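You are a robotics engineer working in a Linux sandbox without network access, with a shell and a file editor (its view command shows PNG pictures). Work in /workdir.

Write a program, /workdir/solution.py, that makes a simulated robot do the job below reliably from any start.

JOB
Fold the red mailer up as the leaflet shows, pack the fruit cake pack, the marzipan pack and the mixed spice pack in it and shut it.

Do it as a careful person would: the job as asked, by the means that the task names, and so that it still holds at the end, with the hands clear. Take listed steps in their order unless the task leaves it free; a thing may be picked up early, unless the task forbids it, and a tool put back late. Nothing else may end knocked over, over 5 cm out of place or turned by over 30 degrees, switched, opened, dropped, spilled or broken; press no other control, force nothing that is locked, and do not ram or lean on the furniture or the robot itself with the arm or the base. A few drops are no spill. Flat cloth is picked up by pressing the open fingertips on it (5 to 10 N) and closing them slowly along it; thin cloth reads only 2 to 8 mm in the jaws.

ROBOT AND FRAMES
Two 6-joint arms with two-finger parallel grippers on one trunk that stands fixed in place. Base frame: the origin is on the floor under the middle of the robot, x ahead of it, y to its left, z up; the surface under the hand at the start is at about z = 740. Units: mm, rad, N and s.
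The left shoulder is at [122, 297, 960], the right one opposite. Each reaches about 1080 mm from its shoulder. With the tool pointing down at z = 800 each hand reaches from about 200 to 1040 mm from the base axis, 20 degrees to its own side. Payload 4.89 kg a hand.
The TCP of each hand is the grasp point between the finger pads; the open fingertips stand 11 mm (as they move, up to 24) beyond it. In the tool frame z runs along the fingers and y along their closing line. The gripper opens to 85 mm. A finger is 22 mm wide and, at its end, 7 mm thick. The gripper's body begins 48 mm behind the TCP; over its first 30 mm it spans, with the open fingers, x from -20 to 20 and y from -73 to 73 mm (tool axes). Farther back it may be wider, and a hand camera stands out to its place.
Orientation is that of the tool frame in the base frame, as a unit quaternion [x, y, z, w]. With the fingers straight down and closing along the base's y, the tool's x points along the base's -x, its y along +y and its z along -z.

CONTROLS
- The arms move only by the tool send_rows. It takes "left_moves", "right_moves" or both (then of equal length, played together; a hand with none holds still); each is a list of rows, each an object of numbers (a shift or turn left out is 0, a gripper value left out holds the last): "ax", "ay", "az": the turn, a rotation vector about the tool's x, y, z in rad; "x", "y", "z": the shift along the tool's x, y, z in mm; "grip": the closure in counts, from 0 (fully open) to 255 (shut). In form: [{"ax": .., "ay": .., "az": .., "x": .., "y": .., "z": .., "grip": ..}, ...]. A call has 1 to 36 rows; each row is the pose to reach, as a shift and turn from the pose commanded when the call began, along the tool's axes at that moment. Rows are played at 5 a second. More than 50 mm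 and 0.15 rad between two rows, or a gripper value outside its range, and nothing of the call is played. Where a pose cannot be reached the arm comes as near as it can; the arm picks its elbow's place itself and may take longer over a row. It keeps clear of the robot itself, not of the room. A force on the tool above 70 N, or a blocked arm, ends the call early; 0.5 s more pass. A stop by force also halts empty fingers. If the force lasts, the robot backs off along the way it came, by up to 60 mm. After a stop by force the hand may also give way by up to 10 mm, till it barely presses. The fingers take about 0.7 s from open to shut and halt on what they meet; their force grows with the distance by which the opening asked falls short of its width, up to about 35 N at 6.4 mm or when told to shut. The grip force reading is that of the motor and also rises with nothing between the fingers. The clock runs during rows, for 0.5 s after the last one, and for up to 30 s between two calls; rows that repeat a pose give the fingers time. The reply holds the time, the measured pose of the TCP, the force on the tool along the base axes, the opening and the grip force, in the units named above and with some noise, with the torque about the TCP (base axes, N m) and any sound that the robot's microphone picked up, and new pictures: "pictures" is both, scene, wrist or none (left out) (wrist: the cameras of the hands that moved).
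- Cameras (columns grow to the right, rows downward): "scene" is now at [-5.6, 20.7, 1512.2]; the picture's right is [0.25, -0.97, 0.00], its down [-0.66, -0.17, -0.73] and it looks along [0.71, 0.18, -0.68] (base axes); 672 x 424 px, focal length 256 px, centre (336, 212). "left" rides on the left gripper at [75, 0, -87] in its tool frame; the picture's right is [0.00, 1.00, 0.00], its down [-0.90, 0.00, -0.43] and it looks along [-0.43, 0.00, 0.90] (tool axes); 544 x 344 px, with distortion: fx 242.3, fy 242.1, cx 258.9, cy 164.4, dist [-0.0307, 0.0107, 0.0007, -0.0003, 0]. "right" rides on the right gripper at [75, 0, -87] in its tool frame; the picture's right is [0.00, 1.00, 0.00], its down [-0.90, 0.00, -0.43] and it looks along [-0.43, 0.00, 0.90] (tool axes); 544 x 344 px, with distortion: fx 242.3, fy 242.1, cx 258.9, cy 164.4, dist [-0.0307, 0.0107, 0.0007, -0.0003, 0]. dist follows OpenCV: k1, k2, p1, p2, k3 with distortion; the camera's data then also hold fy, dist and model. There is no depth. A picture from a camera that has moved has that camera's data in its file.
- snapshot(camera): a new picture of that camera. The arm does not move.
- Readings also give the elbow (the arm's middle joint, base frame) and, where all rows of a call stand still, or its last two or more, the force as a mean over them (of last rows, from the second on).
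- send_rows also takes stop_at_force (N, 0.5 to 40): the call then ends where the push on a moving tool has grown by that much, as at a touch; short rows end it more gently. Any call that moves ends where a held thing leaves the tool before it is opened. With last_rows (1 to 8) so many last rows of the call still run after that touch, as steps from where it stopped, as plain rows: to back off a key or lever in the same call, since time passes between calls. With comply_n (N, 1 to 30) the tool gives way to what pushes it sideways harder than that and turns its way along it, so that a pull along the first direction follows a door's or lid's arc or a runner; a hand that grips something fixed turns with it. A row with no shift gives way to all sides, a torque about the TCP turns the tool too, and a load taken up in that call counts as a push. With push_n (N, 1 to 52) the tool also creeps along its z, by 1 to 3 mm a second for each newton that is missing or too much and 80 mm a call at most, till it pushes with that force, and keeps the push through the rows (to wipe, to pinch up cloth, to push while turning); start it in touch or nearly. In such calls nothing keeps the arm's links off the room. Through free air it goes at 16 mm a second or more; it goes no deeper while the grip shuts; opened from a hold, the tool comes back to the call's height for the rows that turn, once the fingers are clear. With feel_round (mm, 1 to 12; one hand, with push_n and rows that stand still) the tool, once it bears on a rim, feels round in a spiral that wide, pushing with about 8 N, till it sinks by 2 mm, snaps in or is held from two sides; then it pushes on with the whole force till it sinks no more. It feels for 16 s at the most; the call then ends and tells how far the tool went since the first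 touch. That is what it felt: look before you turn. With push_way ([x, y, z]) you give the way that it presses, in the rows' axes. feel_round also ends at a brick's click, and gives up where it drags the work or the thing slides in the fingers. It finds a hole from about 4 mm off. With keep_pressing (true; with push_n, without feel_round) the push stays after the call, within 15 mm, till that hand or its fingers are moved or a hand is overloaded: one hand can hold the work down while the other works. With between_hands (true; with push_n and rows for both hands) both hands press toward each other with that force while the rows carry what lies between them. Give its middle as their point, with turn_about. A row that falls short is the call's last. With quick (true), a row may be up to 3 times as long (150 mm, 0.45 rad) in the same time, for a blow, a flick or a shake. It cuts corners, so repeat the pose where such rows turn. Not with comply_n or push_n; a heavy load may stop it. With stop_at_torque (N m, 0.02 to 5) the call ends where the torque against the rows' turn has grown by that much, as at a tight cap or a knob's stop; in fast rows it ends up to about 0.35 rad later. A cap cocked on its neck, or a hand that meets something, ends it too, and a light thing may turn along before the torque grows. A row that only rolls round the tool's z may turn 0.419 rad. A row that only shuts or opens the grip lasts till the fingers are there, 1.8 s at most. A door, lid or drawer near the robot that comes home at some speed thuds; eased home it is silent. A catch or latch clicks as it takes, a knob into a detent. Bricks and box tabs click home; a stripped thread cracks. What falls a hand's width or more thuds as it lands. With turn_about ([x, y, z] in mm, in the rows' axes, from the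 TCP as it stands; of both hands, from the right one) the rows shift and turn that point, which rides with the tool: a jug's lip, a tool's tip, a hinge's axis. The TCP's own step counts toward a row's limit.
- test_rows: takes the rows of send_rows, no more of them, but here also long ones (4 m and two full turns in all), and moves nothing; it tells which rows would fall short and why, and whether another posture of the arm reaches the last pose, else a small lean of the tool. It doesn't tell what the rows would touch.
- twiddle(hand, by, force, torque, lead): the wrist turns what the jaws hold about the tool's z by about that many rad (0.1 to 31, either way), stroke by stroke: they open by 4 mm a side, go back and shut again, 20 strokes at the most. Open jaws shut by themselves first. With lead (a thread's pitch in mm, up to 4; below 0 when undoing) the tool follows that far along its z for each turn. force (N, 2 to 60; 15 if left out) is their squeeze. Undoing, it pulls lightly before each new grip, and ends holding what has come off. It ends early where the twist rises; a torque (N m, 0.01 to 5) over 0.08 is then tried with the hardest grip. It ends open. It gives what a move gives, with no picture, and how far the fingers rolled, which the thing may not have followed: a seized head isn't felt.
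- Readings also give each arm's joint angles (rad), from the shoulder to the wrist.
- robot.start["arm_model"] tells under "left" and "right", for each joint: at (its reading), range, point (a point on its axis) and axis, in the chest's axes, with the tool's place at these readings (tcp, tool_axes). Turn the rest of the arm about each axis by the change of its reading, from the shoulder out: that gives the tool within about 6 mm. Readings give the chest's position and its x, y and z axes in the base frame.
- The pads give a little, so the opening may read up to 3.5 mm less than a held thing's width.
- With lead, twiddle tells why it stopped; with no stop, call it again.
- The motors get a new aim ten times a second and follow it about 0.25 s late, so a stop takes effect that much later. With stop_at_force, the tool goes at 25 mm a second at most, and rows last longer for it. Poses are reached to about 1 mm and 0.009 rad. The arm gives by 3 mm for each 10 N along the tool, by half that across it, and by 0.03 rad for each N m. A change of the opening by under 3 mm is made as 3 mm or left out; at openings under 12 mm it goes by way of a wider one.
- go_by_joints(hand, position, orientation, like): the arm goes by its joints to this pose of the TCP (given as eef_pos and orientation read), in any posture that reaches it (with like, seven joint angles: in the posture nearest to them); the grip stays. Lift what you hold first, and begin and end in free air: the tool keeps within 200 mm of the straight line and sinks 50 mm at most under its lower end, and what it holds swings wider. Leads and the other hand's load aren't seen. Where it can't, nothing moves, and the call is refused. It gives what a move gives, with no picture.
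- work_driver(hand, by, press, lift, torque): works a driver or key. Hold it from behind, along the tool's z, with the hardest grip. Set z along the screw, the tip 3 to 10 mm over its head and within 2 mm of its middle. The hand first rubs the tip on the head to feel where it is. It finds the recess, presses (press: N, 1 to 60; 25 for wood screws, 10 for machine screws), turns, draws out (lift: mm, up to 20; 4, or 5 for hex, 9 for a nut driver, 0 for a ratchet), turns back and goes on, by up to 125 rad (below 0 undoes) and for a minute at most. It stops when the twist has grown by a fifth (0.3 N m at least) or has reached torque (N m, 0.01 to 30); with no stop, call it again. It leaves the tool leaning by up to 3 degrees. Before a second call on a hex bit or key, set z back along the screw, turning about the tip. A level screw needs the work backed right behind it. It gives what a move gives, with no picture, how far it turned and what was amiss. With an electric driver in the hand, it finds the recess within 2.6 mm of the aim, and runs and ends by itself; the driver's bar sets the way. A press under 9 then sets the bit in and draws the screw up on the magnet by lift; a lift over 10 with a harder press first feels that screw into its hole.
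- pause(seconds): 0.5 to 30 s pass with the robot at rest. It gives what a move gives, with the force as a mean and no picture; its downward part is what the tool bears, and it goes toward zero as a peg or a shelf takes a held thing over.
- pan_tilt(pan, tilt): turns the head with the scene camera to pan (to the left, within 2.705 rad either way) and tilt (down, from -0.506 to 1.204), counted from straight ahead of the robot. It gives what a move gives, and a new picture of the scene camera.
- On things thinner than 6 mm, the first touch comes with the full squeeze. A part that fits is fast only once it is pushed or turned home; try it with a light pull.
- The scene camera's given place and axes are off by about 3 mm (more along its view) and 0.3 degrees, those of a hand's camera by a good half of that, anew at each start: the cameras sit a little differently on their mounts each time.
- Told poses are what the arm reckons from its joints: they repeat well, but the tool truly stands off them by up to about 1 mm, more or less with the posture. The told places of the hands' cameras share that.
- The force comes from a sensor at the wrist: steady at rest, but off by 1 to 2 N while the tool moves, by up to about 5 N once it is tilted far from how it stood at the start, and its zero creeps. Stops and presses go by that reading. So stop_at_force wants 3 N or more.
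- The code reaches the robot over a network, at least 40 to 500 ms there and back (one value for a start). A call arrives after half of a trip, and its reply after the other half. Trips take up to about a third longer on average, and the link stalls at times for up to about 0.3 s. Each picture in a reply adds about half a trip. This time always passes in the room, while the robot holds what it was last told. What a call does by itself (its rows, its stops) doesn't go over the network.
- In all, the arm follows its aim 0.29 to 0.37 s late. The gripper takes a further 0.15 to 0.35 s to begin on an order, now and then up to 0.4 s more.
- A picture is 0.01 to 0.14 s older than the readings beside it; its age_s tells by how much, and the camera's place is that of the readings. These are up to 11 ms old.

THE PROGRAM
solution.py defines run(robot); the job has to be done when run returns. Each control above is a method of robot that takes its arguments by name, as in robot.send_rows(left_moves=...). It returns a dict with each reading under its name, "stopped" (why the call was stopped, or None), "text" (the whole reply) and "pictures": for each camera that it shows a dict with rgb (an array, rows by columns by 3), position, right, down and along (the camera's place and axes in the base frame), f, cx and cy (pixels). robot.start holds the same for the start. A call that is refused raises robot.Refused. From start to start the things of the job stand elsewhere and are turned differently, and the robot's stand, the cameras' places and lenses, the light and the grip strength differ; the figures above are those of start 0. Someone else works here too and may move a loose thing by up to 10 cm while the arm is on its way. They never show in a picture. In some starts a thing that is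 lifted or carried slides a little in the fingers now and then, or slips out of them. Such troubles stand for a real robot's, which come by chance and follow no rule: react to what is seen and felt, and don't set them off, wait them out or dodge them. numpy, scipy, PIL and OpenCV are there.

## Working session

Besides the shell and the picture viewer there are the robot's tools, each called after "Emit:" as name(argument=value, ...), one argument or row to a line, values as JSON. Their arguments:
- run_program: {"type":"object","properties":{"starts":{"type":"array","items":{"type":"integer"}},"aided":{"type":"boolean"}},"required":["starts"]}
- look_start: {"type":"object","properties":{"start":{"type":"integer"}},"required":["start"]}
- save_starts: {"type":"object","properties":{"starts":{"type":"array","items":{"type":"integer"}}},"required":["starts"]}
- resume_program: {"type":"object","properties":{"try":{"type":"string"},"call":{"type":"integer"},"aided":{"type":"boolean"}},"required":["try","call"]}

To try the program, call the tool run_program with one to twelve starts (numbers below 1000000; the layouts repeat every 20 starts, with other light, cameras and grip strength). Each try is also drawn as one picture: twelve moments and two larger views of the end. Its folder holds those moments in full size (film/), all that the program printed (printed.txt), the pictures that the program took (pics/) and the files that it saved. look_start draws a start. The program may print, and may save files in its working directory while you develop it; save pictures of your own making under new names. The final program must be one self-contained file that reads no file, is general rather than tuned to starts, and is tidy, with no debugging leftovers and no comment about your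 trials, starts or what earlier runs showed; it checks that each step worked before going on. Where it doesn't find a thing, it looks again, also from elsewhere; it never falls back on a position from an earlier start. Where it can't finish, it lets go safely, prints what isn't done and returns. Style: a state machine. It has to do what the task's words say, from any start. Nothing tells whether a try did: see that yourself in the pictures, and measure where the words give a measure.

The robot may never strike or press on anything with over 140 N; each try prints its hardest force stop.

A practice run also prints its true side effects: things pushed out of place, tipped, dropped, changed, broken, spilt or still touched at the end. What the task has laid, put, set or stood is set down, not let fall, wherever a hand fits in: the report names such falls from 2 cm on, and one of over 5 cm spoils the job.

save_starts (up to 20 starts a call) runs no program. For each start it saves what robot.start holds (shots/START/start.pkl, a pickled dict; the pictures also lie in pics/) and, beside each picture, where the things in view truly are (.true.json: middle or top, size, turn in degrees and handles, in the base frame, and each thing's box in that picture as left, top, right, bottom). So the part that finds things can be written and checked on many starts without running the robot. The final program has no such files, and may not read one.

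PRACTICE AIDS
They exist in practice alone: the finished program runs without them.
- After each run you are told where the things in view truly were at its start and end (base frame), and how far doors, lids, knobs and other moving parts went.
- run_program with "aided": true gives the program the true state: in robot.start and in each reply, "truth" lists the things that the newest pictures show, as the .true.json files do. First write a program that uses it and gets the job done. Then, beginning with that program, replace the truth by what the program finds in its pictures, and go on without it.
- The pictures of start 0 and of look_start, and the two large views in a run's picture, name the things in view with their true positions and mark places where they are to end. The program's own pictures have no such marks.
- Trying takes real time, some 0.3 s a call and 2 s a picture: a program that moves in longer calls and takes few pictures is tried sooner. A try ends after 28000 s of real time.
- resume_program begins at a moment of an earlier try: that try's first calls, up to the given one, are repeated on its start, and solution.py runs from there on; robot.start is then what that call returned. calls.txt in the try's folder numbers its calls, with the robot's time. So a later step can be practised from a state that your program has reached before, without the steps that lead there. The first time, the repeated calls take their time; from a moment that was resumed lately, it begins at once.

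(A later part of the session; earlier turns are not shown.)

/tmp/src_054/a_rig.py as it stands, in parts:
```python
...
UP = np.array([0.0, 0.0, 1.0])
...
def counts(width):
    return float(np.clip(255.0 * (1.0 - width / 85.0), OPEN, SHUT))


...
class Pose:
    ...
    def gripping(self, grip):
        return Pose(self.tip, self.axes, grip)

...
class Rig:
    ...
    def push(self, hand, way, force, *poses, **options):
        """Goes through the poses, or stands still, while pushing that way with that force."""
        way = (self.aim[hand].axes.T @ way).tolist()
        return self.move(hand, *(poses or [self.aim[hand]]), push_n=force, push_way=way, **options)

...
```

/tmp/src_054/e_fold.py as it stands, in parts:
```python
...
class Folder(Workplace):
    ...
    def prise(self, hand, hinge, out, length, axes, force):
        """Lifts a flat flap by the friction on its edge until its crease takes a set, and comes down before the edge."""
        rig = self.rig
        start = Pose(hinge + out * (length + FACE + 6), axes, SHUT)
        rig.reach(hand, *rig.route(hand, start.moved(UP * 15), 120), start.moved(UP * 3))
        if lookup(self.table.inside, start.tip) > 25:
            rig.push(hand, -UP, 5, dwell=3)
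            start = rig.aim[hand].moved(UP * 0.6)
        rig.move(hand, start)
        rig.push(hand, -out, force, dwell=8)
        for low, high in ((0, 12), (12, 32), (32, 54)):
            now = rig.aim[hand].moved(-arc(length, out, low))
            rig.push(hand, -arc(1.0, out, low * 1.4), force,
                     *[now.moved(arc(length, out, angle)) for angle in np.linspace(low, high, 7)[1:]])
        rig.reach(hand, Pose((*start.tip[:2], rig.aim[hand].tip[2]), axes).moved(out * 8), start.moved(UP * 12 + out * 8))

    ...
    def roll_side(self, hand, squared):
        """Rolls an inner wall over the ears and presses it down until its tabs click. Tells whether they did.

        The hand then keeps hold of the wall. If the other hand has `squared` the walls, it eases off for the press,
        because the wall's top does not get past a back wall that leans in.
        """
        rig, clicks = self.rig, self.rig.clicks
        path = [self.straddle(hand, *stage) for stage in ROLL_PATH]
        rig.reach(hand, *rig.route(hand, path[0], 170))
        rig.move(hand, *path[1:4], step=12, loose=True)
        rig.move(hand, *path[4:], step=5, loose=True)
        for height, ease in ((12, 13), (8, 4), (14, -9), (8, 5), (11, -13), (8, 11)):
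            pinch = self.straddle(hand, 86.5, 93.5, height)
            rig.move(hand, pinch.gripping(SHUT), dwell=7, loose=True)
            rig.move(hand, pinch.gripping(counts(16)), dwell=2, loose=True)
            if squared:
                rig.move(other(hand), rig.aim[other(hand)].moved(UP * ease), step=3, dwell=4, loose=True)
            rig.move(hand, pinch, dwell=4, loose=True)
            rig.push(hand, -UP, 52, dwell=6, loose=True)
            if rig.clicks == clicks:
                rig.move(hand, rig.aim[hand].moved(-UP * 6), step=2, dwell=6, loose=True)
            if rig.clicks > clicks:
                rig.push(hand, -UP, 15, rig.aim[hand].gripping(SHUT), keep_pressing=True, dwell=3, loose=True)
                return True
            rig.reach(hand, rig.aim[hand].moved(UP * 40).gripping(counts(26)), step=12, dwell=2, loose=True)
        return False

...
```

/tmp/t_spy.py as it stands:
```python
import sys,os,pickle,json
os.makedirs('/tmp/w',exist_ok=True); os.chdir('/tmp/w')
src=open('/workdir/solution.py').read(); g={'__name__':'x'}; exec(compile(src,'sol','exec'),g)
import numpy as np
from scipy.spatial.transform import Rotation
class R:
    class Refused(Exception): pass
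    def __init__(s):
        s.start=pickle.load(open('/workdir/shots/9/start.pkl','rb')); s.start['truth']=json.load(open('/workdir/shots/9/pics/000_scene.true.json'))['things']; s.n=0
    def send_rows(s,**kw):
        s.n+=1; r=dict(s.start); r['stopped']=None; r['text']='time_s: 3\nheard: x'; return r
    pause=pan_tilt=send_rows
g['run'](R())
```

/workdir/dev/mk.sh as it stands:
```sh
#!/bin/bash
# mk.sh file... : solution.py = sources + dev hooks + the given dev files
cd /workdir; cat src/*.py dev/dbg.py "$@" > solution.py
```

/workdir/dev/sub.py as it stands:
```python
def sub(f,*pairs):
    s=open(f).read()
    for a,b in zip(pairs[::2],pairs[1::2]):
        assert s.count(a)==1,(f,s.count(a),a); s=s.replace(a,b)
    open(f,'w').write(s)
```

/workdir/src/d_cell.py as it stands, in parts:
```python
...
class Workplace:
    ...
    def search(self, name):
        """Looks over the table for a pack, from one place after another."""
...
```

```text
truly, at the start (base frame, mm): red mailer middle [872.0, 251.0, 741.0], turned 30.0 degrees; fruit cake pack middle [963.0, 487.0, 755.0], turned 11.0 degrees; red mailer inside top [870.0, 254.0, 743.0], turned 30.0 degrees; marzipan pack middle [649.0, 47.0, 749.0], turned 157.0 degrees; mixed spice pack middle [765.0, 13.0, 750.0], turned 22.0 degrees; red mailer left lid wing middle [695.0, 352.0, 741.0], turned to 0.0 degrees (shut 90.0, open 0.0); red mailer tuck flap middle [744.0, 474.0, 741.0], turned to -0.0 degrees (shut 90.0, open 0.0); red mailer left back ear middle [728.0, 268.0, 741.0], turned to 0.0 degrees (shut 90.0, open 0.0); red mailer lid middle [785.0, 402.0, 741.0], turned to -0.0 degrees (shut 90.0, open 0.0); red mailer back wall middle [828.0, 327.0, 741.0], turned to -0.0 degrees (shut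 90.0, open 0.0); red mailer left wall top middle [738.0, 174.0, 741.0], turned to 0.0 degrees (shut 90.0, open 0.0); red mailer left outer wall middle [766.0, 190.0, 741.0], turned to -0.0 degrees (shut 90.0, open 0.0); red mailer left inner wall middle [710.0, 158.0, 741.0], turned to 0.0 degrees (shut 90.0, open 0.0); red mailer right lid wing middle [874.0, 454.0, 741.0], turned to 0.0 degrees (shut 90.0, open 0.0); red mailer left front ear middle [815.0, 118.0, 741.0], turned to -0.0 degrees (shut 90.0, open 0.0); red mailer right back ear middle [930.0, 384.0, 741.0], turned to 0.0 degrees (shut 90.0, open 0.0)
truly, at the end (base frame, mm): red mailer left wall top middle [633.0, 270.0, 800.0], turned to 89.3 degrees (shut 90.0, open 0.0); red mailer right wall top middle [666.0, 93.0, 800.0], turned to 88.8 degrees (shut 90.0, open 0.0); red mailer left outer wall middle [632.0, 273.0, 771.0], turned to 89.5 degrees (shut 90.0, open 0.0); red mailer left lid wing middle [634.0, 262.0, 776.0], turned to 89.9 degrees (shut 90.0, open 0.0); red mailer right outer wall middle [666.0, 89.0, 771.0], turned to 89.5 degrees (shut 90.0, open 0.0); red mailer right lid wing middle [665.0, 101.0, 776.0], turned to 89.6 degrees (shut 90.0, open 0.0); red mailer left inner wall middle [633.0, 266.0, 771.0], turned to 90.0 degrees (shut 90.0, open 0.0); red mailer right inner wall middle [665.0, 96.0, 771.0], turned to 90.5 degrees (shut 90.0, open 0.0); red mailer lid middle [650.0, 181.0, 797.0], turned to 91.5 degrees (shut 90.0, open 0.0); red mailer back wall middle [707.0, 192.0, 771.0], turned to 90.8 degrees (shut 90.0, open 0.0); red mailer front wall middle [591.0, 170.0, 770.0], turned to 89.5 degrees (shut 90.0, open 0.0)
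truly, parts that move: red mailer left lid wing turns from 90 (shut) to 0 (open) degrees: 0 at the start, 0 to 154.4 on the way, 89.9 at the end; red mailer tuck flap turns from 90 (shut) to 0 (open) degrees: -0 at the start, -0 to 114.8 on the way, 88.1 at the end; red mailer left back ear turns from 90 (shut) to 0 (open) degrees: 0 at the start, -11.5 to 163 on the way, 89.5 at the end; red mailer lid turns from 90 (shut) to 0 (open) degrees: -0 at the start, -52.6 to 91.5 on the way, 91.5 at the end; red mailer back wall turns from 90 (shut) to 0 (open) degrees: -0 at the start, -0 to 140.3 on the way, 90.8 at the end; red mailer left wall top turns from 90 (shut) to 0 (open) degrees: 0 at the start, -0.1 to 91.2 on the way, 89.3 at the end; red mailer left outer wall turns from 90 (shut) to 0 (open) degrees: -0 at the start, -0 to 96.4 on the way, 89.5 at the end; red mailer left inner wall turns from 90 (shut) to 0 (open) degrees: 0 at the start, -0.1 to 130.3 on the way, 90 at the end
The mailer is folded, packed and shut.
calls 324 time 1045.4

start 69: the program ran to its end; ended at 905 s after 298 calls; force stops 0; side effects: none; picture: runs/060_start69/film.png
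truly, at the start (base frame, mm): red mailer middle [774.0, 333.0, 741.0], turned 180.0 degrees; fruit cake pack middle [796.0, 608.0, 755.0], turned 11.0 degrees; red mailer inside top [774.0, 329.0, 743.0], turned 180.0 degrees; marzipan pack middle [631.0, 66.0, 749.0], turned 81.0 degrees; mixed spice pack middle [733.0, 4.0, 750.0], turned 159.0 degrees; red mailer tuck flap middle [772.0, 75.0, 741.0], turned to -0.0 degrees (shut 90.0, open 0.0); red mailer right lid wing middle [669.0, 157.0, 741.0], turned to 0.0 degrees (shut 90.0, open 0.0); red mailer right front ear middle [658.0, 420.0, 741.0], turned to -0.0 degrees (shut 90.0, open 0.0); red mailer lid middle [773.0, 158.0, 741.0], turned to -0.0 degrees (shut 90.0, open 0.0); red mailer right inner wall middle [587.0, 333.0, 741.0], turned to -0.0 degrees (shut 90.0, open 0.0); red mailer right wall top middle [619.0, 333.0, 741.0], turned to -0.0 degrees (shut 90.0, open 0.0); red mailer right outer wall middle [651.0, 333.0, 741.0], turned to -0.0 degrees (shut 90.0, open 0.0); red mailer right back ear middle [657.0, 246.0, 741.0], turned to 0.0 degrees (shut 90.0, open 0.0); red mailer front wall middle [774.0, 420.0, 741.0], turned to 0.0 degrees (shut 90.0, open 0.0); red mailer left lid wing middle [876.0, 156.0, 741.0], turned to 0.0 degrees (shut 90.0, open 0.0); red mailer back wall middle [773.0, 244.0, 741.0], turned to -0.0 degrees (shut 90.0, open 0.0)
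truly, at the end (base frame, mm): red mailer left wall top middle [660.0, 228.0, 800.0], turned to 90.4 degrees (shut 90.0, open 0.0); red mailer right wall top middle [695.0, 51.0, 800.0], turned to 90.2 degrees (shut 90.0, open 0.0); red mailer left outer wall middle [660.0, 231.0, 771.0], turned to 89.5 degrees (shut 90.0, open 0.0); red mailer left lid wing middle [662.0, 220.0, 776.0], turned to 88.9 degrees (shut 90.0, open 0.0); red mailer right outer wall middle [696.0, 47.0, 771.0], turned to 89.5 degrees (shut 90.0, open 0.0); red mailer right lid wing middle [694.0, 58.0, 776.0], turned to 89.4 degrees (shut 90.0, open 0.0); red mailer left inner wall middle [661.0, 224.0, 771.0], turned to 88.9 degrees (shut 90.0, open 0.0); red mailer right inner wall middle [694.0, 54.0, 771.0], turned to 89.1 degrees (shut 90.0, open 0.0); red mailer lid middle [678.0, 139.0, 797.0], turned to 91.5 degrees (shut 90.0, open 0.0); red mailer back wall middle [735.0, 150.0, 771.0], turned to 90.8 degrees (shut 90.0, open 0.0); red mailer front wall middle [620.0, 128.0, 770.0], turned to 89.6 degrees (shut 90.0, open 0.0)
truly, parts that move: red mailer tuck flap turns from 90 (shut) to 0 (open) degrees: -0 at the start, -0 to 114 on the way, 88 at the end; red mailer right lid wing turns from 90 (shut) to 0 (open) degrees: 0 at the start, 0 to 154.2 on the way, 89.4 at the end; red mailer right front ear turns from 90 (shut) to 0 (open) degrees: -0 at the start, -46.3 to 157.4 on the way, 89.5 at the end; red mailer lid turns from 90 (shut) to 0 (open) degrees: -0 at the start, -52.5 to 91.5 on the way, 91.5 at the end; red mailer right inner wall turns from 90 (shut) to 0 (open) degrees: -0 at the start, -0 to 131.6 on the way, 89.1 at the end; red mailer right wall top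 turns from 90 (shut) to 0 (open) degrees: -0 at the start, -0 to 92.3 on the way, 90.2 at the end; red mailer right outer wall turns from 90 (shut) to 0 (open) degrees: -0 at the start, -0.1 to 98.2 on the way, 89.5 at the end; red mailer right back ear turns from 90 (shut) to 0 (open) degrees: 0 at the start, -13.7 to 158.3 on the way, 89.5 at the end
The mailer is folded, packed and shut.
calls 298 time 904.8

start 71: the program ran to its end; ended at 1090 s after 341 calls; force stops 0; side effects: none; picture: runs/060_start71/film.png
truly, at the start (base frame, mm): red mailer middle [900.0, 211.0, 741.0], turned 79.0 degrees; fruit cake pack middle [949.0, 473.0, 755.0], turned 109.0 degrees; red mailer inside top [896.0, 212.0, 743.0], turned 79.0 degrees; marzipan pack middle [659.0, 7.0, 749.0], turned -54.0 degrees; mixed spice pack middle [506.0, -68.0, 750.0], turned 105.0 degrees; red mailer right lid wing middle [747.0, 346.0, 741.0], turned to 0.0 degrees (shut 90.0, open 0.0); red mailer tuck flap middle [648.0, 260.0, 741.0], turned to -0.0 degrees (shut 90.0, open 0.0); red mailer lid middle [729.0, 245.0, 741.0], turned to -0.0 degrees (shut 90.0, open 0.0); red mailer right back ear middle [837.0, 342.0, 741.0], turned to 0.0 degrees (shut 90.0, open 0.0); red mailer back wall middle [813.0, 228.0, 741.0], turned to -0.0 degrees (shut 90.0, open 0.0); red mailer left lid wing middle [708.0, 143.0, 741.0], turned to 0.0 degrees (shut 90.0, open 0.0); red mailer left inner wall middle [864.0, 28.0, 741.0], turned to 0.0 degrees (shut 90.0, open 0.0); red mailer right outer wall middle [923.0, 331.0, 741.0], turned to 0.0 degrees (shut 90.0, open 0.0); red mailer right wall top middle [930.0, 363.0, 741.0], turned to 0.0 degrees (shut 90.0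, open 0.0); red mailer right inner wall middle [936.0, 394.0, 741.0], turned to 0.0 degrees (shut 90.0, open 0.0); red mailer left back ear middle [793.0, 114.0, 741.0], turned to 0.0 degrees (shut 90.0, open 0.0)
truly, at the end (base frame, mm): red mailer left wall top middle [639.0, 264.0, 799.0], turned to 91.9 degrees (shut 90.0, open 0.0); red mailer right wall top middle [673.0, 87.0, 799.0], turned to 92.3 degrees (shut 90.0, open 0.0); red mailer left outer wall middle [638.0, 268.0, 771.0], turned to 89.5 degrees (shut 90.0, open 0.0); red mailer left lid wing middle [641.0, 257.0, 776.0], turned to 88.9 degrees (shut 90.0, open 0.0); red mailer right outer wall middle [673.0, 84.0, 771.0], turned to 89.5 degrees (shut 90.0, open 0.0); red mailer right lid wing middle [671.0, 95.0, 776.0], turned to 90.4 degrees (shut 90.0, open 0.0); red mailer left inner wall middle [640.0, 261.0, 771.0], turned to 87.4 degrees (shut 90.0, open 0.0); red mailer right inner wall middle [672.0, 91.0, 771.0], turned to 86.9 degrees (shut 90.0, open 0.0); red mailer lid middle [656.0, 176.0, 797.0], turned to 91.5 degrees (shut 90.0, open 0.0); red mailer front wall middle [598.0, 165.0, 770.0], turned to 89.5 degrees (shut 90.0, open 0.0); red mailer back wall middle [713.0, 187.0, 771.0], turned to 90.8 degrees (shut 90.0, open 0.0)
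truly, parts that move: red mailer right lid wing turns from 90 (shut) to 0 (open) degrees: 0 at the start, 0 to 155.6 on the way, 90.4 at the end; red mailer tuck flap turns from 90 (shut) to 0 (open) degrees: -0 at the start, -0 to 109.4 on the way, 88 at the end; red mailer lid turns from 90 (shut) to 0 (open) degrees: -0 at the start, -53.6 to 91.5 on the way, 91.5 at the end; red mailer right back ear turns from 90 (shut) to 0 (open) degrees: 0 at the start, -13.4 to 158 on the way, 89.5 at the end; red mailer back wall turns from 90 (shut) to 0 (open) degrees: -0 at the start, -0 to 141.2 on the way, 90.8 at the end; red mailer left lid wing turns from 90 (shut) to 0 (open) degrees: 0 at the start, -0.4 to 151.9 on the way, 88.9 at the end; red mailer left inner wall turns from 90 (shut) to 0 (open) degrees: 0 at the start, -0.2 to 130.1 on the way, 87.4 at the end; red mailer right outer wall turns from 90 (shut) to 0 (open) degrees: 0 at the start, -0.1 to 98.3 on the way, 89.5 at the end
Setback in making room round the mailer: the marzipan pack is not in the fingers
The mailer is folded, packed and shut.
calls 341 time 1089.3

start 72: the program ran to its end; ended at 947 s after 307 calls; force stops 0; side effects: none; picture: runs/060_start72/film.png
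truly, at the start (base frame, mm): red mailer middle [774.0, 317.0, 741.0], turned -96.0 degrees; fruit cake pack middle [832.0, 610.0, 755.0], turned -155.0 degrees; red mailer inside top [778.0, 316.0, 743.0], turned -96.0 degrees; marzipan pack middle [702.0, -6.0, 749.0], turned 88.0 degrees; mixed spice pack middle [840.0, -66.0, 750.0], turned 47.0 degrees; red mailer left front ear middle [700.0, 441.0, 741.0], turned to -0.0 degrees (shut 90.0, open 0.0); red mailer front wall middle [687.0, 326.0, 741.0], turned to 0.0 degrees (shut 90.0, open 0.0); red mailer left outer wall middle [787.0, 439.0, 741.0], turned to -0.0 degrees (shut 90.0, open 0.0); red mailer left wall top middle [790.0, 471.0, 741.0], turned to 0.0 degrees (shut 90.0, open 0.0); red mailer left inner wall middle [793.0, 502.0, 741.0], turned to 0.0 degrees (shut 90.0, open 0.0); red mailer right front ear middle [676.0, 210.0, 741.0], turned to -0.0 degrees (shut 90.0, open 0.0); red mailer left back ear middle [872.0, 423.0, 741.0], turned to 0.0 degrees (shut 90.0, open 0.0); red mailer right outer wall middle [762.0, 195.0, 741.0], turned to -0.0 degrees (shut 90.0, open 0.0); red mailer back wall middle [862.0, 308.0, 741.0], turned to -0.0 degrees (shut 90.0, open 0.0); red mailer right wall top middle [758.0, 163.0, 741.0], turned to 0.0 degrees (shut 90.0, open 0.0); red mailer right inner wall middle [755.0, 131.0, 741.0], turned to 0.0 degrees (shut 90.0, open 0.0)
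truly, at the end (base frame, mm): red mailer left wall top middle [682.0, 223.0, 800.0], turned to 90.4 degrees (shut 90.0, open 0.0); red mailer right wall top middle [717.0, 46.0, 799.0], turned to 91.2 degrees (shut 90.0, open 0.0); red mailer left outer wall middle [682.0, 226.0, 771.0], turned to 89.5 degrees (shut 90.0, open 0.0); red mailer left lid wing middle [684.0, 215.0, 776.0], turned to 88.9 degrees (shut 90.0, open 0.0); red mailer right outer wall middle [718.0, 43.0, 771.0], turned to 89.5 degrees (shut 90.0, open 0.0); red mailer left inner wall middle [683.0, 219.0, 771.0], turned to 88.9 degrees (shut 90.0, open 0.0); red mailer right lid wing middle [716.0, 54.0, 776.0], turned to 89.9 degrees (shut 90.0, open 0.0); red mailer right inner wall middle [717.0, 50.0, 771.0], turned to 88.1 degrees (shut 90.0, open 0.0); red mailer lid middle [701.0, 135.0, 797.0], turned to 91.5 degrees (shut 90.0, open 0.0); red mailer back wall middle [757.0, 146.0, 771.0], turned to 90.8 degrees (shut 90.0, open 0.0); red mailer front wall middle [642.0, 123.0, 770.0], turned to 89.6 degrees (shut 90.0, open 0.0)
truly, parts that move: red mailer left front ear turns from 90 (shut) to 0 (open) degrees: -0 at the start, -27.9 to 159.4 on the way, 89.5 at the end; red mailer front wall turns from 90 (shut) to 0 (open) degrees: 0 at the start, 0 to 146.5 on the way, 89.6 at the end; red mailer left outer wall turns from 90 (shut) to 0 (open) degrees: -0 at the start, -0.1 to 95.9 on the way, 89.5 at the end; red mailer left wall top turns from 90 (shut) to 0 (open) degrees: 0 at the start, -0.1 to 93.1 on the way, 90.4 at the end; red mailer left inner wall turns from 90 (shut) to 0 (open) degrees: 0 at the start, 0 to 129.8 on the way, 88.9 at the end; red mailer right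 front ear turns from 90 (shut) to 0 (open) degrees: -0 at the start, -27.9 to 157.6 on the way, 89.5 at the end; red mailer left back ear turns from 90 (shut) to 0 (open) degrees: 0 at the start, -12.9 to 160.3 on the way, 89.5 at the end; red mailer right outer wall turns from 90 (shut) to 0 (open) degrees: -0 at the start, -0 to 97.4 on the way, 89.5 at the end
Setback in making room round the mailer: the marzipan pack is not in the fingers
The mailer is folded, packed and shut.
calls 307 time 946.4

start 73: the program ran to its end; ended at 961 s after 313 calls; force stops 0; side effects: none; picture: runs/060_start73/film.png
truly, at the start (base frame, mm): red mailer middle [792.0, 306.0, 741.0], turned -159.0 degrees; fruit cake pack middle [1033.0, 548.0, 755.0], turned 62.0 degrees; red mailer inside top [793.0, 303.0, 743.0], turned -159.0 degrees; marzipan pack middle [560.0, 98.0, 749.0], turned 39.0 degrees; mixed spice pack middle [696.0, 11.0, 750.0], turned -68.0 degrees; red mailer right front ear middle [652.0, 345.0, 741.0], turned to -0.0 degrees (shut 90.0, open 0.0); red mailer right inner wall middle [618.0, 239.0, 741.0], turned to 0.0 degrees (shut 90.0, open 0.0); red mailer right wall top middle [647.0, 251.0, 741.0], turned to 0.0 degrees (shut 90.0, open 0.0); red mailer right outer wall middle [677.0, 262.0, 741.0], turned to -0.0 degrees (shut 90.0, open 0.0); red mailer front wall middle [760.0, 388.0, 741.0], turned to 0.0 degrees (shut 90.0, open 0.0); red mailer right lid wing middle [758.0, 105.0, 741.0], turned to 0.0 degrees (shut 90.0, open 0.0)
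truly, at the end (base frame, mm): red mailer left wall top middle [590.0, 299.0, 800.0], turned to 90.3 degrees (shut 90.0, open 0.0); red mailer right wall top middle [625.0, 122.0, 799.0], turned to 91.9 degrees (shut 90.0, open 0.0); red mailer left outer wall middle [589.0, 302.0, 771.0], turned to 89.5 degrees (shut 90.0, open 0.0); red mailer left lid wing middle [592.0, 291.0, 776.0], turned to 89.7 degrees (shut 90.0, open 0.0); red mailer right outer wall middle [626.0, 119.0, 771.0], turned to 89.5 degrees (shut 90.0, open 0.0); red mailer right lid wing middle [624.0, 130.0, 776.0], turned to 88.9 degrees (shut 90.0, open 0.0); red mailer left inner wall middle [591.0, 295.0, 771.0], turned to 89.0 degrees (shut 90.0, open 0.0); red mailer right inner wall middle [624.0, 126.0, 771.0], turned to 87.4 degrees (shut 90.0, open 0.0); red mailer lid middle [608.0, 210.0, 797.0], turned to 91.5 degrees (shut 90.0, open 0.0); red mailer back wall middle [665.0, 222.0, 771.0], turned to 90.8 degrees (shut 90.0, open 0.0); red mailer front wall middle [549.0, 199.0, 770.0], turned to 89.6 degrees (shut 90.0, open 0.0)
truly, parts that move: red mailer right front ear turns from 90 (shut) to 0 (open) degrees: -0 at the start, -31.9 to 157.6 on the way, 89.5 at the end; red mailer right inner wall turns from 90 (shut) to 0 (open) degrees: 0 at the start, 0 to 133.5 on the way, 87.4 at the end; red mailer right wall top turns from 90 (shut) to 0 (open) degrees: 0 at the start, 0 to 94.4 on the way, 91.9 at the end; red mailer right outer wall turns from 90 (shut) to 0 (open) degrees: -0 at the start, -0 to 96 on the way, 89.5 at the end; red mailer front wall turns from 90 (shut) to 0 (open) degrees: 0 at the start, 0 to 147.9 on the way, 89.6 at the end; red mailer right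 lid wing turns from 90 (shut) to 0 (open) degrees: 0 at the start, 0 to 152.5 on the way, 88.9 at the end; red mailer lid turns from 90 (shut) to 0 (open) degrees: -0 at the start, -52.5 to 91.5 on the way, 91.5 at the end; red mailer right back ear turns from 90 (shut) to 0 (open) degrees: 0 at the start, -10.4 to 158.2 on the way, 89.5 at the end
The mailer is folded, packed and shut.
calls 313 time 961.0

start 75: the program ran to its end; ended at 912 s after 309 calls; force stops 0; side effects: none; picture: runs/060_start75/film.png
truly, at the start (base frame, mm): red mailer middle [785.0, 315.0, 741.0], turned -105.0 degrees; fruit cake pack middle [1023.0, 483.0, 755.0], turned -63.0 degrees; red mailer inside top [789.0, 314.0, 743.0], turned -105.0 degrees; marzipan pack middle [548.0, 98.0, 749.0], turned -162.0 degrees; mixed spice pack middle [572.0, -119.0, 750.0], turned 132.0 degrees; red mailer front wall middle [700.0, 337.0, 741.0], turned to 0.0 degrees (shut 90.0, open 0.0); red mailer left front ear middle [730.0, 449.0, 741.0], turned to -0.0 degrees (shut 90.0, open 0.0); red mailer right front ear middle [672.0, 224.0, 741.0], turned to -0.0 degrees (shut 90.0, open 0.0); red mailer right inner wall middle [738.0, 134.0, 741.0], turned to 0.0 degrees (shut 90.0, open 0.0); red mailer right wall top middle [746.0, 165.0, 741.0], turned to 0.0 degrees (shut 90.0, open 0.0); red mailer right outer wall middle [754.0, 196.0, 741.0], turned to -0.0 degrees (shut 90.0, open 0.0); red mailer left outer wall middle [816.0, 433.0, 741.0], turned to -0.0 degrees (shut 90.0, open 0.0); red mailer left wall top middle [824.0, 465.0, 741.0], turned to 0.0 degrees (shut 90.0, open 0.0); red mailer left inner wall middle [832.0, 496.0, 741.0], turned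 to 0.0 degrees (shut 90.0, open 0.0); red mailer right back ear middle [839.0, 181.0, 741.0], turned to 0.0 degrees (shut 90.0, open 0.0)
truly, at the end (base frame, mm): red mailer left wall top middle [631.0, 261.0, 799.0], turned to 92.7 degrees (shut 90.0, open 0.0); red mailer right wall top middle [667.0, 84.0, 799.0], turned to 92.7 degrees (shut 90.0, open 0.0); red mailer left outer wall middle [631.0, 265.0, 771.0], turned to 89.5 degrees (shut 90.0, open 0.0); red mailer left lid wing middle [633.0, 254.0, 776.0], turned to 88.9 degrees (shut 90.0, open 0.0); red mailer right outer wall middle [667.0, 81.0, 771.0], turned to 89.5 degrees (shut 90.0, open 0.0); red mailer right lid wing middle [665.0, 92.0, 776.0], turned to 89.3 degrees (shut 90.0, open 0.0); red mailer left inner wall middle [632.0, 258.0, 771.0], turned to 86.6 degrees (shut 90.0, open 0.0); red mailer right inner wall middle [666.0, 88.0, 771.0], turned to 86.6 degrees (shut 90.0, open 0.0); red mailer lid middle [650.0, 173.0, 797.0], turned to 91.5 degrees (shut 90.0, open 0.0); red mailer back wall middle [706.0, 184.0, 771.0], turned to 90.8 degrees (shut 90.0, open 0.0); red mailer front wall middle [591.0, 161.0, 770.0], turned to 89.5 degrees (shut 90.0, open 0.0); mailer leaflet middle [1092.0, -10.0, 873.0], turned -135.0 degrees
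truly, parts that move: red mailer front wall turns from 90 (shut) to 0 (open) degrees: 0 at the start, 0 to 151.5 on the way, 89.5 at the end; red mailer left front ear turns from 90 (shut) to 0 (open) degrees: -0 at the start, -46.3 to 160.2 on the way, 89.5 at the end; red mailer right front ear turns from 90 (shut) to 0 (open) degrees: -0 at the start, -46.3 to 156.8 on the way, 89.5 at the end; red mailer right inner wall turns from 90 (shut) to 0 (open) degrees: 0 at the start, -0.1 to 132.6 on the way, 86.6 at the end; red mailer right wall top turns from 90 (shut) to 0 (open) degrees: 0 at the start, -0.1 to 94.8 on the way, 92.7 at the end; red mailer right outer wall turns from 90 (shut) to 0 (open) degrees: -0 at the start, -0.1 to 97.5 on the way, 89.5 at the end; red mailer left outer wall turns from 90 (shut) to 0 (open) degrees: -0 at the start, -0 to 95.6 on the way, 89.5 at the end; red mailer left wall top turns from 90 (shut) to 0 (open) degrees: 0 at the start, 0 to 94.6 on the way, 92.7 at the end
The mailer is folded, packed and shut.
calls 309 time 911.5

start 86: the program ran to its end; ended at 971 s after 326 calls; force stops 2, the hardest at 70 N; side effects: none; picture: runs/060_start86/film.png
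truly, at the start (base frame, mm): red mailer middle [747.0, 296.0, 741.0], turned -58.0 degrees; fruit cake pack middle [741.0, 609.0, 755.0], turned 31.0 degrees; red mailer inside top [751.0, 298.0, 743.0], turned -58.0 degrees; marzipan pack middle [695.0, 4.0, 749.0], turned -84.0 degrees; mixed spice pack middle [1021.0, 125.0, 750.0], turned 134.0 degrees; red mailer left inner wall middle [649.0, 455.0, 741.0], turned to 0.0 degrees (shut 90.0, open 0.0); red mailer left wall top middle [666.0, 428.0, 741.0], turned to 0.0 degrees (shut 90.0, open 0.0); red mailer left front ear middle [612.0, 349.0, 741.0], turned to -0.0 degrees (shut 90.0, open 0.0); red mailer left outer wall middle [683.0, 400.0, 741.0], turned to -0.0 degrees (shut 90.0, open 0.0); red mailer left back ear middle [760.0, 441.0, 741.0], turned to 0.0 degrees (shut 90.0, open 0.0); red mailer front wall middle [673.0, 250.0, 741.0], turned to 0.0 degrees (shut 90.0, open 0.0); red mailer right front ear middle [735.0, 152.0, 741.0], turned to -0.0 degrees (shut 90.0, open 0.0); red mailer left lid wing middle [842.0, 477.0, 741.0], turned to 0.0 degrees (shut 90.0, open 0.0); red mailer back wall middle [822.0, 343.0, 741.0], turned to -0.0 degrees (shut 90.0, open 0.0); red mailer right inner wall middle [846.0, 138.0, 741.0], turned to 0.0 degrees (shut 90.0, open 0.0); red mailer right wall top middle [829.0, 165.0, 741.0], turned to 0.0 degrees (shut 90.0, open 0.0)
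truly, at the end (base frame, mm): red mailer left wall top middle [672.0, 229.0, 800.0], turned to 90.2 degrees (shut 90.0, open 0.0); red mailer right wall top middle [707.0, 52.0, 799.0], turned to 92.2 degrees (shut 90.0, open 0.0); red mailer left outer wall middle [671.0, 232.0, 771.0], turned to 89.5 degrees (shut 90.0, open 0.0); red mailer left lid wing middle [674.0, 221.0, 776.0], turned to 89.6 degrees (shut 90.0, open 0.0); red mailer left inner wall middle [673.0, 225.0, 771.0], turned to 89.1 degrees (shut 90.0, open 0.0); red mailer right outer wall middle [707.0, 49.0, 771.0], turned to 89.5 degrees (shut 90.0, open 0.0); red mailer right lid wing middle [706.0, 60.0, 776.0], turned to 89.3 degrees (shut 90.0, open 0.0); red mailer right inner wall middle [706.0, 56.0, 771.0], turned to 87.1 degrees (shut 90.0, open 0.0); red mailer lid middle [690.0, 141.0, 797.0], turned to 91.5 degrees (shut 90.0, open 0.0); red mailer back wall middle [747.0, 152.0, 771.0], turned to 90.8 degrees (shut 90.0, open 0.0); red mailer front wall middle [631.0, 129.0, 770.0], turned to 89.6 degrees (shut 90.0, open 0.0)
truly, parts that move: red mailer left inner wall turns from 90 (shut) to 0 (open) degrees: 0 at the start, 0 to 129 on the way, 89.1 at the end; red mailer left wall top turns from 90 (shut) to 0 (open) degrees: 0 at the start, 0 to 92.5 on the way, 90.2 at the end; red mailer left front ear turns from 90 (shut) to 0 (open) degrees: -0 at the start, -27.9 to 161.1 on the way, 89.5 at the end; red mailer left outer wall turns from 90 (shut) to 0 (open) degrees: -0 at the start, -0.1 to 97.3 on the way, 89.5 at the end; red mailer left back ear turns from 90 (shut) to 0 (open) degrees: 0 at the start, -12.2 to 159.9 on the way, 89.5 at the end; red mailer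 front wall turns from 90 (shut) to 0 (open) degrees: 0 at the start, 0 to 146.9 on the way, 89.6 at the end; red mailer right front ear turns from 90 (shut) to 0 (open) degrees: -0 at the start, -27.9 to 154.8 on the way, 89.5 at the end; red mailer left lid wing turns from 90 (shut) to 0 (open) degrees: 0 at the start, -0.2 to 154.4 on the way, 89.6 at the end
Setback in folding the front wall: stopped in row 5 (left hand): the force on the tool passed its limit at 70 N (the readings are from after the stop); the commanded pose is now the measured one
Setback in folding the front wall: stopped in row 5 (left hand): the force on the tool passed its limit at 70 N (the readings are from after the stop); the commanded pose is now the measured one
The mailer is folded, packed and shut.
calls 326 time 971.2

start 93: the program ran to its end; ended at 939 s after 310 calls; force stops 0; side effects: none; picture: runs/060_start93/film.png
truly, at the start (base frame, mm): red mailer middle [792.0, 306.0, 741.0], turned -159.0 degrees; fruit cake pack middle [1033.0, 548.0, 755.0], turned 62.0 degrees; red mailer inside top [793.0, 303.0, 743.0], turned -159.0 degrees; marzipan pack middle [560.0, 98.0, 749.0], turned 39.0 degrees; mixed spice pack middle [696.0, 11.0, 750.0], turned -68.0 degrees; red mailer right front ear middle [652.0, 345.0, 741.0], turned to -0.0 degrees (shut 90.0, open 0.0); red mailer front wall middle [760.0, 388.0, 741.0], turned to 0.0 degrees (shut 90.0, open 0.0); red mailer right lid wing middle [758.0, 105.0, 741.0], turned to 0.0 degrees (shut 90.0, open 0.0); red mailer right outer wall middle [677.0, 262.0, 741.0], turned to -0.0 degrees (shut 90.0, open 0.0); red mailer right back ear middle [715.0, 184.0, 741.0], turned to 0.0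 degrees (shut 90.0, open 0.0); red mailer right wall top middle [647.0, 251.0, 741.0], turned to 0.0 degrees (shut 90.0, open 0.0); red mailer right inner wall middle [618.0, 239.0, 741.0], turned to 0.0 degrees (shut 90.0, open 0.0)
truly, at the end (base frame, mm): red mailer left wall top middle [614.0, 291.0, 800.0], turned to 79.2 degrees (shut 90.0, open 0.0); red mailer right wall top middle [645.0, 113.0, 800.0], turned to 80.1 degrees (shut 90.0, open 0.0); red mailer left outer wall middle [613.0, 294.0, 771.0], turned to 89.6 degrees (shut 90.0, open 0.0); red mailer left lid wing middle [616.0, 283.0, 776.0], turned to 89.3 degrees (shut 90.0, open 0.0); red mailer left inner wall middle [615.0, 287.0, 772.0], turned to 100.0 degrees (shut 90.0, open 0.0); red mailer right outer wall middle [646.0, 110.0, 771.0], turned to 89.6 degrees (shut 90.0, open 0.0); red mailer right lid wing middle [644.0, 121.0, 776.0], turned to 89.0 degrees (shut 90.0, open 0.0); red mailer right inner wall middle [645.0, 117.0, 772.0], turned to 99.0 degrees (shut 90.0, open 0.0); red mailer lid middle [630.0, 202.0, 797.0], turned to 91.5 degrees (shut 90.0, open 0.0); red mailer front wall middle [571.0, 191.0, 770.0], turned to 89.4 degrees (shut 90.0, open 0.0); red mailer back wall middle [687.0, 212.0, 771.0], turned to 90.8 degrees (shut 90.0, open 0.0)
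truly, parts that move: red mailer right front ear turns from 90 (shut) to 0 (open) degrees: -0 at the start, -50.6 to 155.6 on the way, 89.5 at the end; red mailer front wall turns from 90 (shut) to 0 (open) degrees: 0 at the start, 0 to 152.7 on the way, 89.4 at the end; red mailer right lid wing turns from 90 (shut) to 0 (open) degrees: 0 at the start, 0 to 151.7 on the way, 89 at the end; red mailer right outer wall turns from 90 (shut) to 0 (open) degrees: -0 at the start, -0 to 95.2 on the way, 89.6 at the end; red mailer right back ear turns from 90 (shut) to 0 (open) degrees: 0 at the start, -11.3 to 158.6 on the way, 89.5 at the end; red mailer right wall top turns from 90 (shut) to 0 (open) degrees: 0 at the start, 0 to 82.2 on the way, 80.1 at the end; red mailer right inner wall turns from 90 (shut) to 0 (open) degrees: 0 at the start, 0 to 130.8 on the way, 99 at the end; red mailer lid turns from 90 (shut) to 0 (open) degrees: -0 at the start, -52.9 to 91.5 on the way, 91.5 at the end
The mailer is folded, packed and shut.
calls 310 time 938.5

start 80: the program ran to its end; ended at 992 s after 324 calls; force stops 0; side effects: none; picture: runs/060_start80/film.png
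truly, at the start (base frame, mm): red mailer middle [795.0, 277.0, 741.0], turned -21.0 degrees; fruit cake pack middle [1062.0, 586.0, 755.0], turned -169.0 degrees; red mailer inside top [796.0, 281.0, 743.0], turned -21.0 degrees; marzipan pack middle [595.0, 86.0, 749.0], turned -151.0 degrees; mixed spice pack middle [807.0, 27.0, 750.0], turned -136.0 degrees; red mailer left inner wall middle [620.0, 344.0, 741.0], turned to -0.0 degrees (shut 90.0, open 0.0); red mailer left wall top middle [650.0, 332.0, 741.0], turned to -0.0 degrees (shut 90.0, open 0.0); red mailer left back ear middle [717.0, 400.0, 741.0], turned to 0.0 degrees (shut 90.0, open 0.0); red mailer left outer wall middle [680.0, 321.0, 741.0], turned to -0.0 degrees (shut 90.0, open 0.0); red mailer left lid wing middle [760.0, 478.0, 741.0], turned to 0.0 degrees (shut 90.0, open 0.0); red mailer left front ear middle [655.0, 237.0, 741.0], turned to -0.0 degrees (shut 90.0, open 0.0); red mailer back wall middle [826.0, 360.0, 741.0], turned to -0.0 degrees (shut 90.0, open 0.0); red mailer lid middle [857.0, 440.0, 741.0], turned to -0.0 degrees (shut 90.0, open 0.0)
truly, at the end (base frame, mm): red mailer left wall top middle [629.0, 260.0, 799.0], turned to 91.2 degrees (shut 90.0, open 0.0); red mailer right wall top middle [663.0, 82.0, 799.0], turned to 92.2 degrees (shut 90.0, open 0.0); red mailer left outer wall middle [628.0, 263.0, 771.0], turned to 89.5 degrees (shut 90.0, open 0.0); red mailer left lid wing middle [631.0, 252.0, 776.0], turned to 88.9 degrees (shut 90.0, open 0.0); red mailer right outer wall middle [664.0, 79.0, 771.0], turned to 89.5 degrees (shut 90.0, open 0.0); red mailer left inner wall middle [630.0, 256.0, 771.0], turned to 88.1 degrees (shut 90.0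, open 0.0); red mailer right lid wing middle [662.0, 90.0, 776.0], turned to 88.9 degrees (shut 90.0, open 0.0); red mailer right inner wall middle [662.0, 86.0, 771.0], turned to 87.1 degrees (shut 90.0, open 0.0); red mailer lid middle [647.0, 171.0, 797.0], turned to 91.5 degrees (shut 90.0, open 0.0); red mailer back wall middle [704.0, 182.0, 771.0], turned to 90.8 degrees (shut 90.0, open 0.0); red mailer front wall middle [588.0, 160.0, 770.0], turned to 89.6 degrees (shut 90.0, open 0.0); mailer leaflet middle [1065.0, -24.0, 873.0], turned -137.0 degrees
truly, parts that move: red mailer left inner wall turns from 90 (shut) to 0 (open) degrees: -0 at the start, -0 to 132.6 on the way, 88.1 at the end; red mailer left wall top turns from 90 (shut) to 0 (open) degrees: -0 at the start, -0 to 93.2 on the way, 91.2 at the end; red mailer left back ear turns from 90 (shut) to 0 (open) degrees: 0 at the start, -14.6 to 161.3 on the way, 89.5 at the end; red mailer left outer wall turns from 90 (shut) to 0 (open) degrees: -0 at the start, -0 to 96.5 on the way, 89.5 at the end; red mailer left lid wing turns from 90 (shut) to 0 (open) degrees: 0 at the start, -0.2 to 153.4 on the way, 88.9 at the end; red mailer left front ear turns from 90 (shut) to 0 (open) degrees: -0 at the start, -35.4 to 162.2 on the way, 89.5 at the end; red mailer back wall turns from 90 (shut) to 0 (open) degrees: -0 at the start, -0 to 141.8 on the way, 90.8 at the end; red mailer lid turns from 90 (shut) to 0 (open) degrees: -0 at the start, -53.6 to 91.5 on the way, 91.5 at the end
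The mailer is folded, packed and shut.
calls 324 time 992.2
```

```bash
cd /workdir
for s in 93 73 63; do echo == $s; grep 'roll_side' runs/060_start$s/trace.txt | grep -A3 -B1 p52 | cut -c1-150; done; grep -B6 '^!!' runs/060_start86/trace.txt | cut -c1-170
```

```text
== 93
168 511s lock/roll_side R5 w9/18.7 z23 l[0,0,5]   
169 513s lock/roll_side R7 p52 w10/20.1 z15 l[0,0,5] r[-2,-7,48]   ['heard: click, click']
170 520s lock/roll_side R4 p15 w10/19.2 z15 l[0,0,6] r[1,-2,16]   
174 531s lock/roll_side L21 w60 z89 r[0,0,14]   
175 534s lock/roll_side L10 w60 z113 r[1,0,14]   
--
180 548s lock/roll_side L5 w9/23.8 z21 r[-1,0,15]   
181 550s lock/roll_side L7 p52 w10/25.5 z16 l[-2,-1,48] r[3,2,16]   ['heard: click, click']
182 552s lock/roll_side L4 p15 w10/25.1 z16 l[-1,-2,15] r[1,0,16]   
== 73
166 524s lock/roll_side R5 w10/10.5 z23 l[0,1,6] r[2,-4,2]   
167 526s lock/roll_side R7 p52 w10/10.0 z13 l[0,1,5] r[0,-8,48]   ['heard: click, click']
168 528s lock/roll_side R4 p15 w10/26.8 z12 l[-1,0,6] r[-1,-5,14]   
172 540s lock/roll_side L21 w60 z89 r[3,-2,5]   
173 543s lock/roll_side L10 w60 z113 r[3,-2,8]   
--
178 558s lock/roll_side L5 w9/11.0 z22 r[6,4,14]   
179 560s lock/roll_side L7 p52 w10/11.3 z13 l[-3,-2,49] r[4,2,13]   ['heard: click, click']
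180 562s lock/roll_side L4 p15 w10/26.6 z12 l[-3,1,35] r[9,1,24]   
== 63
160 496s lock/roll_side R5 w10/9.6 z23    
161 498s lock/roll_side R7 p52 w10/8.7 z13 l[0,0,5] r[-6,-6,48]   ['heard: click, click']
162 500s lock/roll_side R4 p15 w10/33.8 z13 l[0,0,5] r[3,-2,16]   
166 512s lock/roll_side L21 w60 z89 r[-12,-5,34]   
167 514s lock/roll_side L10 w60 z114    
--
171 527s lock/roll_side L5 w9/16.5 z21 r[5,5,19]   
172 529s lock/roll_side L7 p52 w10/17.5 z14 l[-2,-1,48] r[0,6,17]   ['heard: click, click']
173 535s lock/roll_side L4 p15 w10/16.6 z13 l[-1,-3,13] r[-1,5,18]   
33 108s hold/bear_down L2 p35 w0/13.9 z10 l[-5,-2,18]   
34 111s observe/look R7 pics w85 z279 l[-10,-1,35]   
   fit True [718.3 200.5] -54.2 {}
35 117s fold_front_wall/prise R21 w0/17.9 z3 l[-9,-4,35]   
36 118s fold_front_wall/prise R1 w0/17.3 z-0 l[-8,-3,35]   
37 120s fold_front_wall/prise R9 p16 w0/18.0 z-1    ['row 5 (left hand): force on tool passed its limit at 70 N (readings are from after stop)']
!! front_wall Setback('stopped in row 5 (left hand): the force on the tool passed its limit at 70 N (the readings are from after the stop); the commanded pose is now the 
--
44 137s hold/bear_down L2 p35 w0/14.4 z10 l[-4,-2,21]   
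45 140s observe/look R5 pics w85 z280 l[-8,-1,35]   
   fit True [721.7 202.9] -54.2 {'front': 0, 'Lfe': -1, 'Rfe': -2}
46 146s fold_front_wall/prise R21 w0/17.9 z3 l[-8,-3,35]   
47 147s fold_front_wall/prise R1 w0/17.8 z0 l[-7,-3,35]   
48 148s fold_front_wall/prise R9 p16 w0/17.9 z-1 l[-2,0,4]   ['row 5 (left hand): force on tool passed its limit at 70 N (readings are from after stop)']
!! front_wall Setback('stopped in row 5 (left hand): the force on the tool passed its limit at 70 N (the readings are from after the stop); the commanded pose is now the 
```

```bash
cd /workdir; python3 - <<'E'
import glob,re
from collections import Counter
C=Counter()
for f in sorted(glob.glob('runs/0[456]*/trace.txt')):
    L=open(f).read().split('\n')
    for i,l in enumerate(L):
        if 'limit at 70' in l and l[0].isdigit(): print(f[5:16],l[:150])
        if re.search(r'fold_front_wall/prise [LR]9 p16',l):
            p5=any(' p5 ' in x for x in L[i-3:i]); z=re.search(r' z(-?\d+)',l)[1]
            C[p5,'limit' in l,z]+=1
for k in sorted(C): print(k,C[k])
E
sed -n '/^48 /,/^66 /p' runs/060_start86/trace.txt | grep prise | cut -c1-150; grep -h 'fold_front_wall/prise' runs/060_start66/trace.txt | cut -c1-150
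```

```text
049_start3/ 41 125s fold_front_wall/prise L6 p16 w0 z1 r[-1,-3,6] mail(725 246 741 -69)  ['stopped in row 3 (right hand): the force on the tool passed its limit a
049_start7/ 72 225s back_wall/fold_back_wall R34 w0 z36 l[-3,4,4] r[-3,-4,8] mail(651 171 741 165) back=130 lid=-40  ['stopped in row 34 (left hand): the force on
054_start27 30 90s fold_front_wall/prise L9 p16 w0/22.0 z-2 r[-2,-3,3] mail(726 273 741 -156)  ['row 5 (right hand): force on tool passed its limit at 70 N (readi
060_start86 37 120s fold_front_wall/prise R9 p16 w0/18.0 z-1    ['row 5 (left hand): force on tool passed its limit at 70 N (readings are from after stop)']
060_start86 48 148s fold_front_wall/prise R9 p16 w0/17.9 z-1 l[-2,0,4]   ['row 5 (left hand): force on tool passed its limit at 70 N (readings are from after stop
(False, False, '-0') 3
(False, False, '0') 5
(False, False, '1') 5
(False, True, '-1') 2
(False, True, '-2') 1
(True, False, '-0') 1
(True, False, '-1') 1
(True, False, '0') 19
(True, False, '1') 18
(True, False, '2') 2
48 148s fold_front_wall/prise R9 p16 w0/17.9 z-1 l[-2,0,4]   ['row 5 (left hand): force on tool passed its limit at 70 N (readings are from after stop
57 174s fold_front_wall/prise R21 w0/18.3 z3 l[-8,-3,34]   
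58 176s fold_front_wall/prise R4 p5 w0/18.1 z-1 l[-8,-3,33] r[-2,-1,5]   
59 177s fold_front_wall/prise R1 w0/18.3 z-1 l[-8,-3,33] r[-2,-1,6]   
60 179s fold_front_wall/prise R9 p16 w0/14.7 z-1 l[-4,-2,35] r[-12,-8,10]   
61 181s fold_front_wall/prise R6 p16 w0/14.6 z6 l[-1,-1,34] r[-10,-9,-1]   
62 183s fold_front_wall/prise R6 p16 w0/13.8 z26 l[2,2,33] r[-13,-10,3]   
63 185s fold_front_wall/prise R6 p16 w0/14.3 z46 l[2,2,33] r[-9,-8,9]   
64 186s fold_front_wall/prise R2 w0/18.2 z9 l[1,2,36]   
35 122s fold_front_wall/prise R21 w0/19.4 z3 l[-3,-2,34]   
36 123s fold_front_wall/prise R1 w0/19.3 z-0 l[-3,-2,35]   
37 126s fold_front_wall/prise R9 p16 w0/14.2 z-0 l[2,2,35] r[-13,-8,5]   
38 128s fold_front_wall/prise R6 p16 w0/13.7 z9 l[4,2,35] r[-12,-9,0]   
39 130s fold_front_wall/prise R6 p16 w0/14.0 z30 l[7,3,34] r[-12,-8,3]   
40 132s fold_front_wall/prise R6 p16 w0/14.6 z49 l[7,3,34] r[-9,-7,8]   
41 133s fold_front_wall/prise R2 w0/19.9 z9 l[7,4,35]   
```

```bash
cd /workdir; python3 - <<'E'
import sys; sys.path.insert(0,'dev')
from sub import sub
sub('src/e_fold.py',
'''        rig.push(hand, -out, force, dwell=8)
''','''        rig.push(hand, -out, 6, dwell=5)
        rig.push(hand, -out, force, dwell=8)
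''',
'''            if rig.clicks > clicks:
''','''            if rig.clicks > clicks:
                rig.push(hand, -UP, 42, rig.aim[hand].gripping(counts(14)), dwell=8, loose=True)    # seats the wall's top
''')
E
bash dev/mk.sh; python3 /tmp/t_spy.py 2>&1 | tail -1
```

```text
calls 55 time 0.0
```

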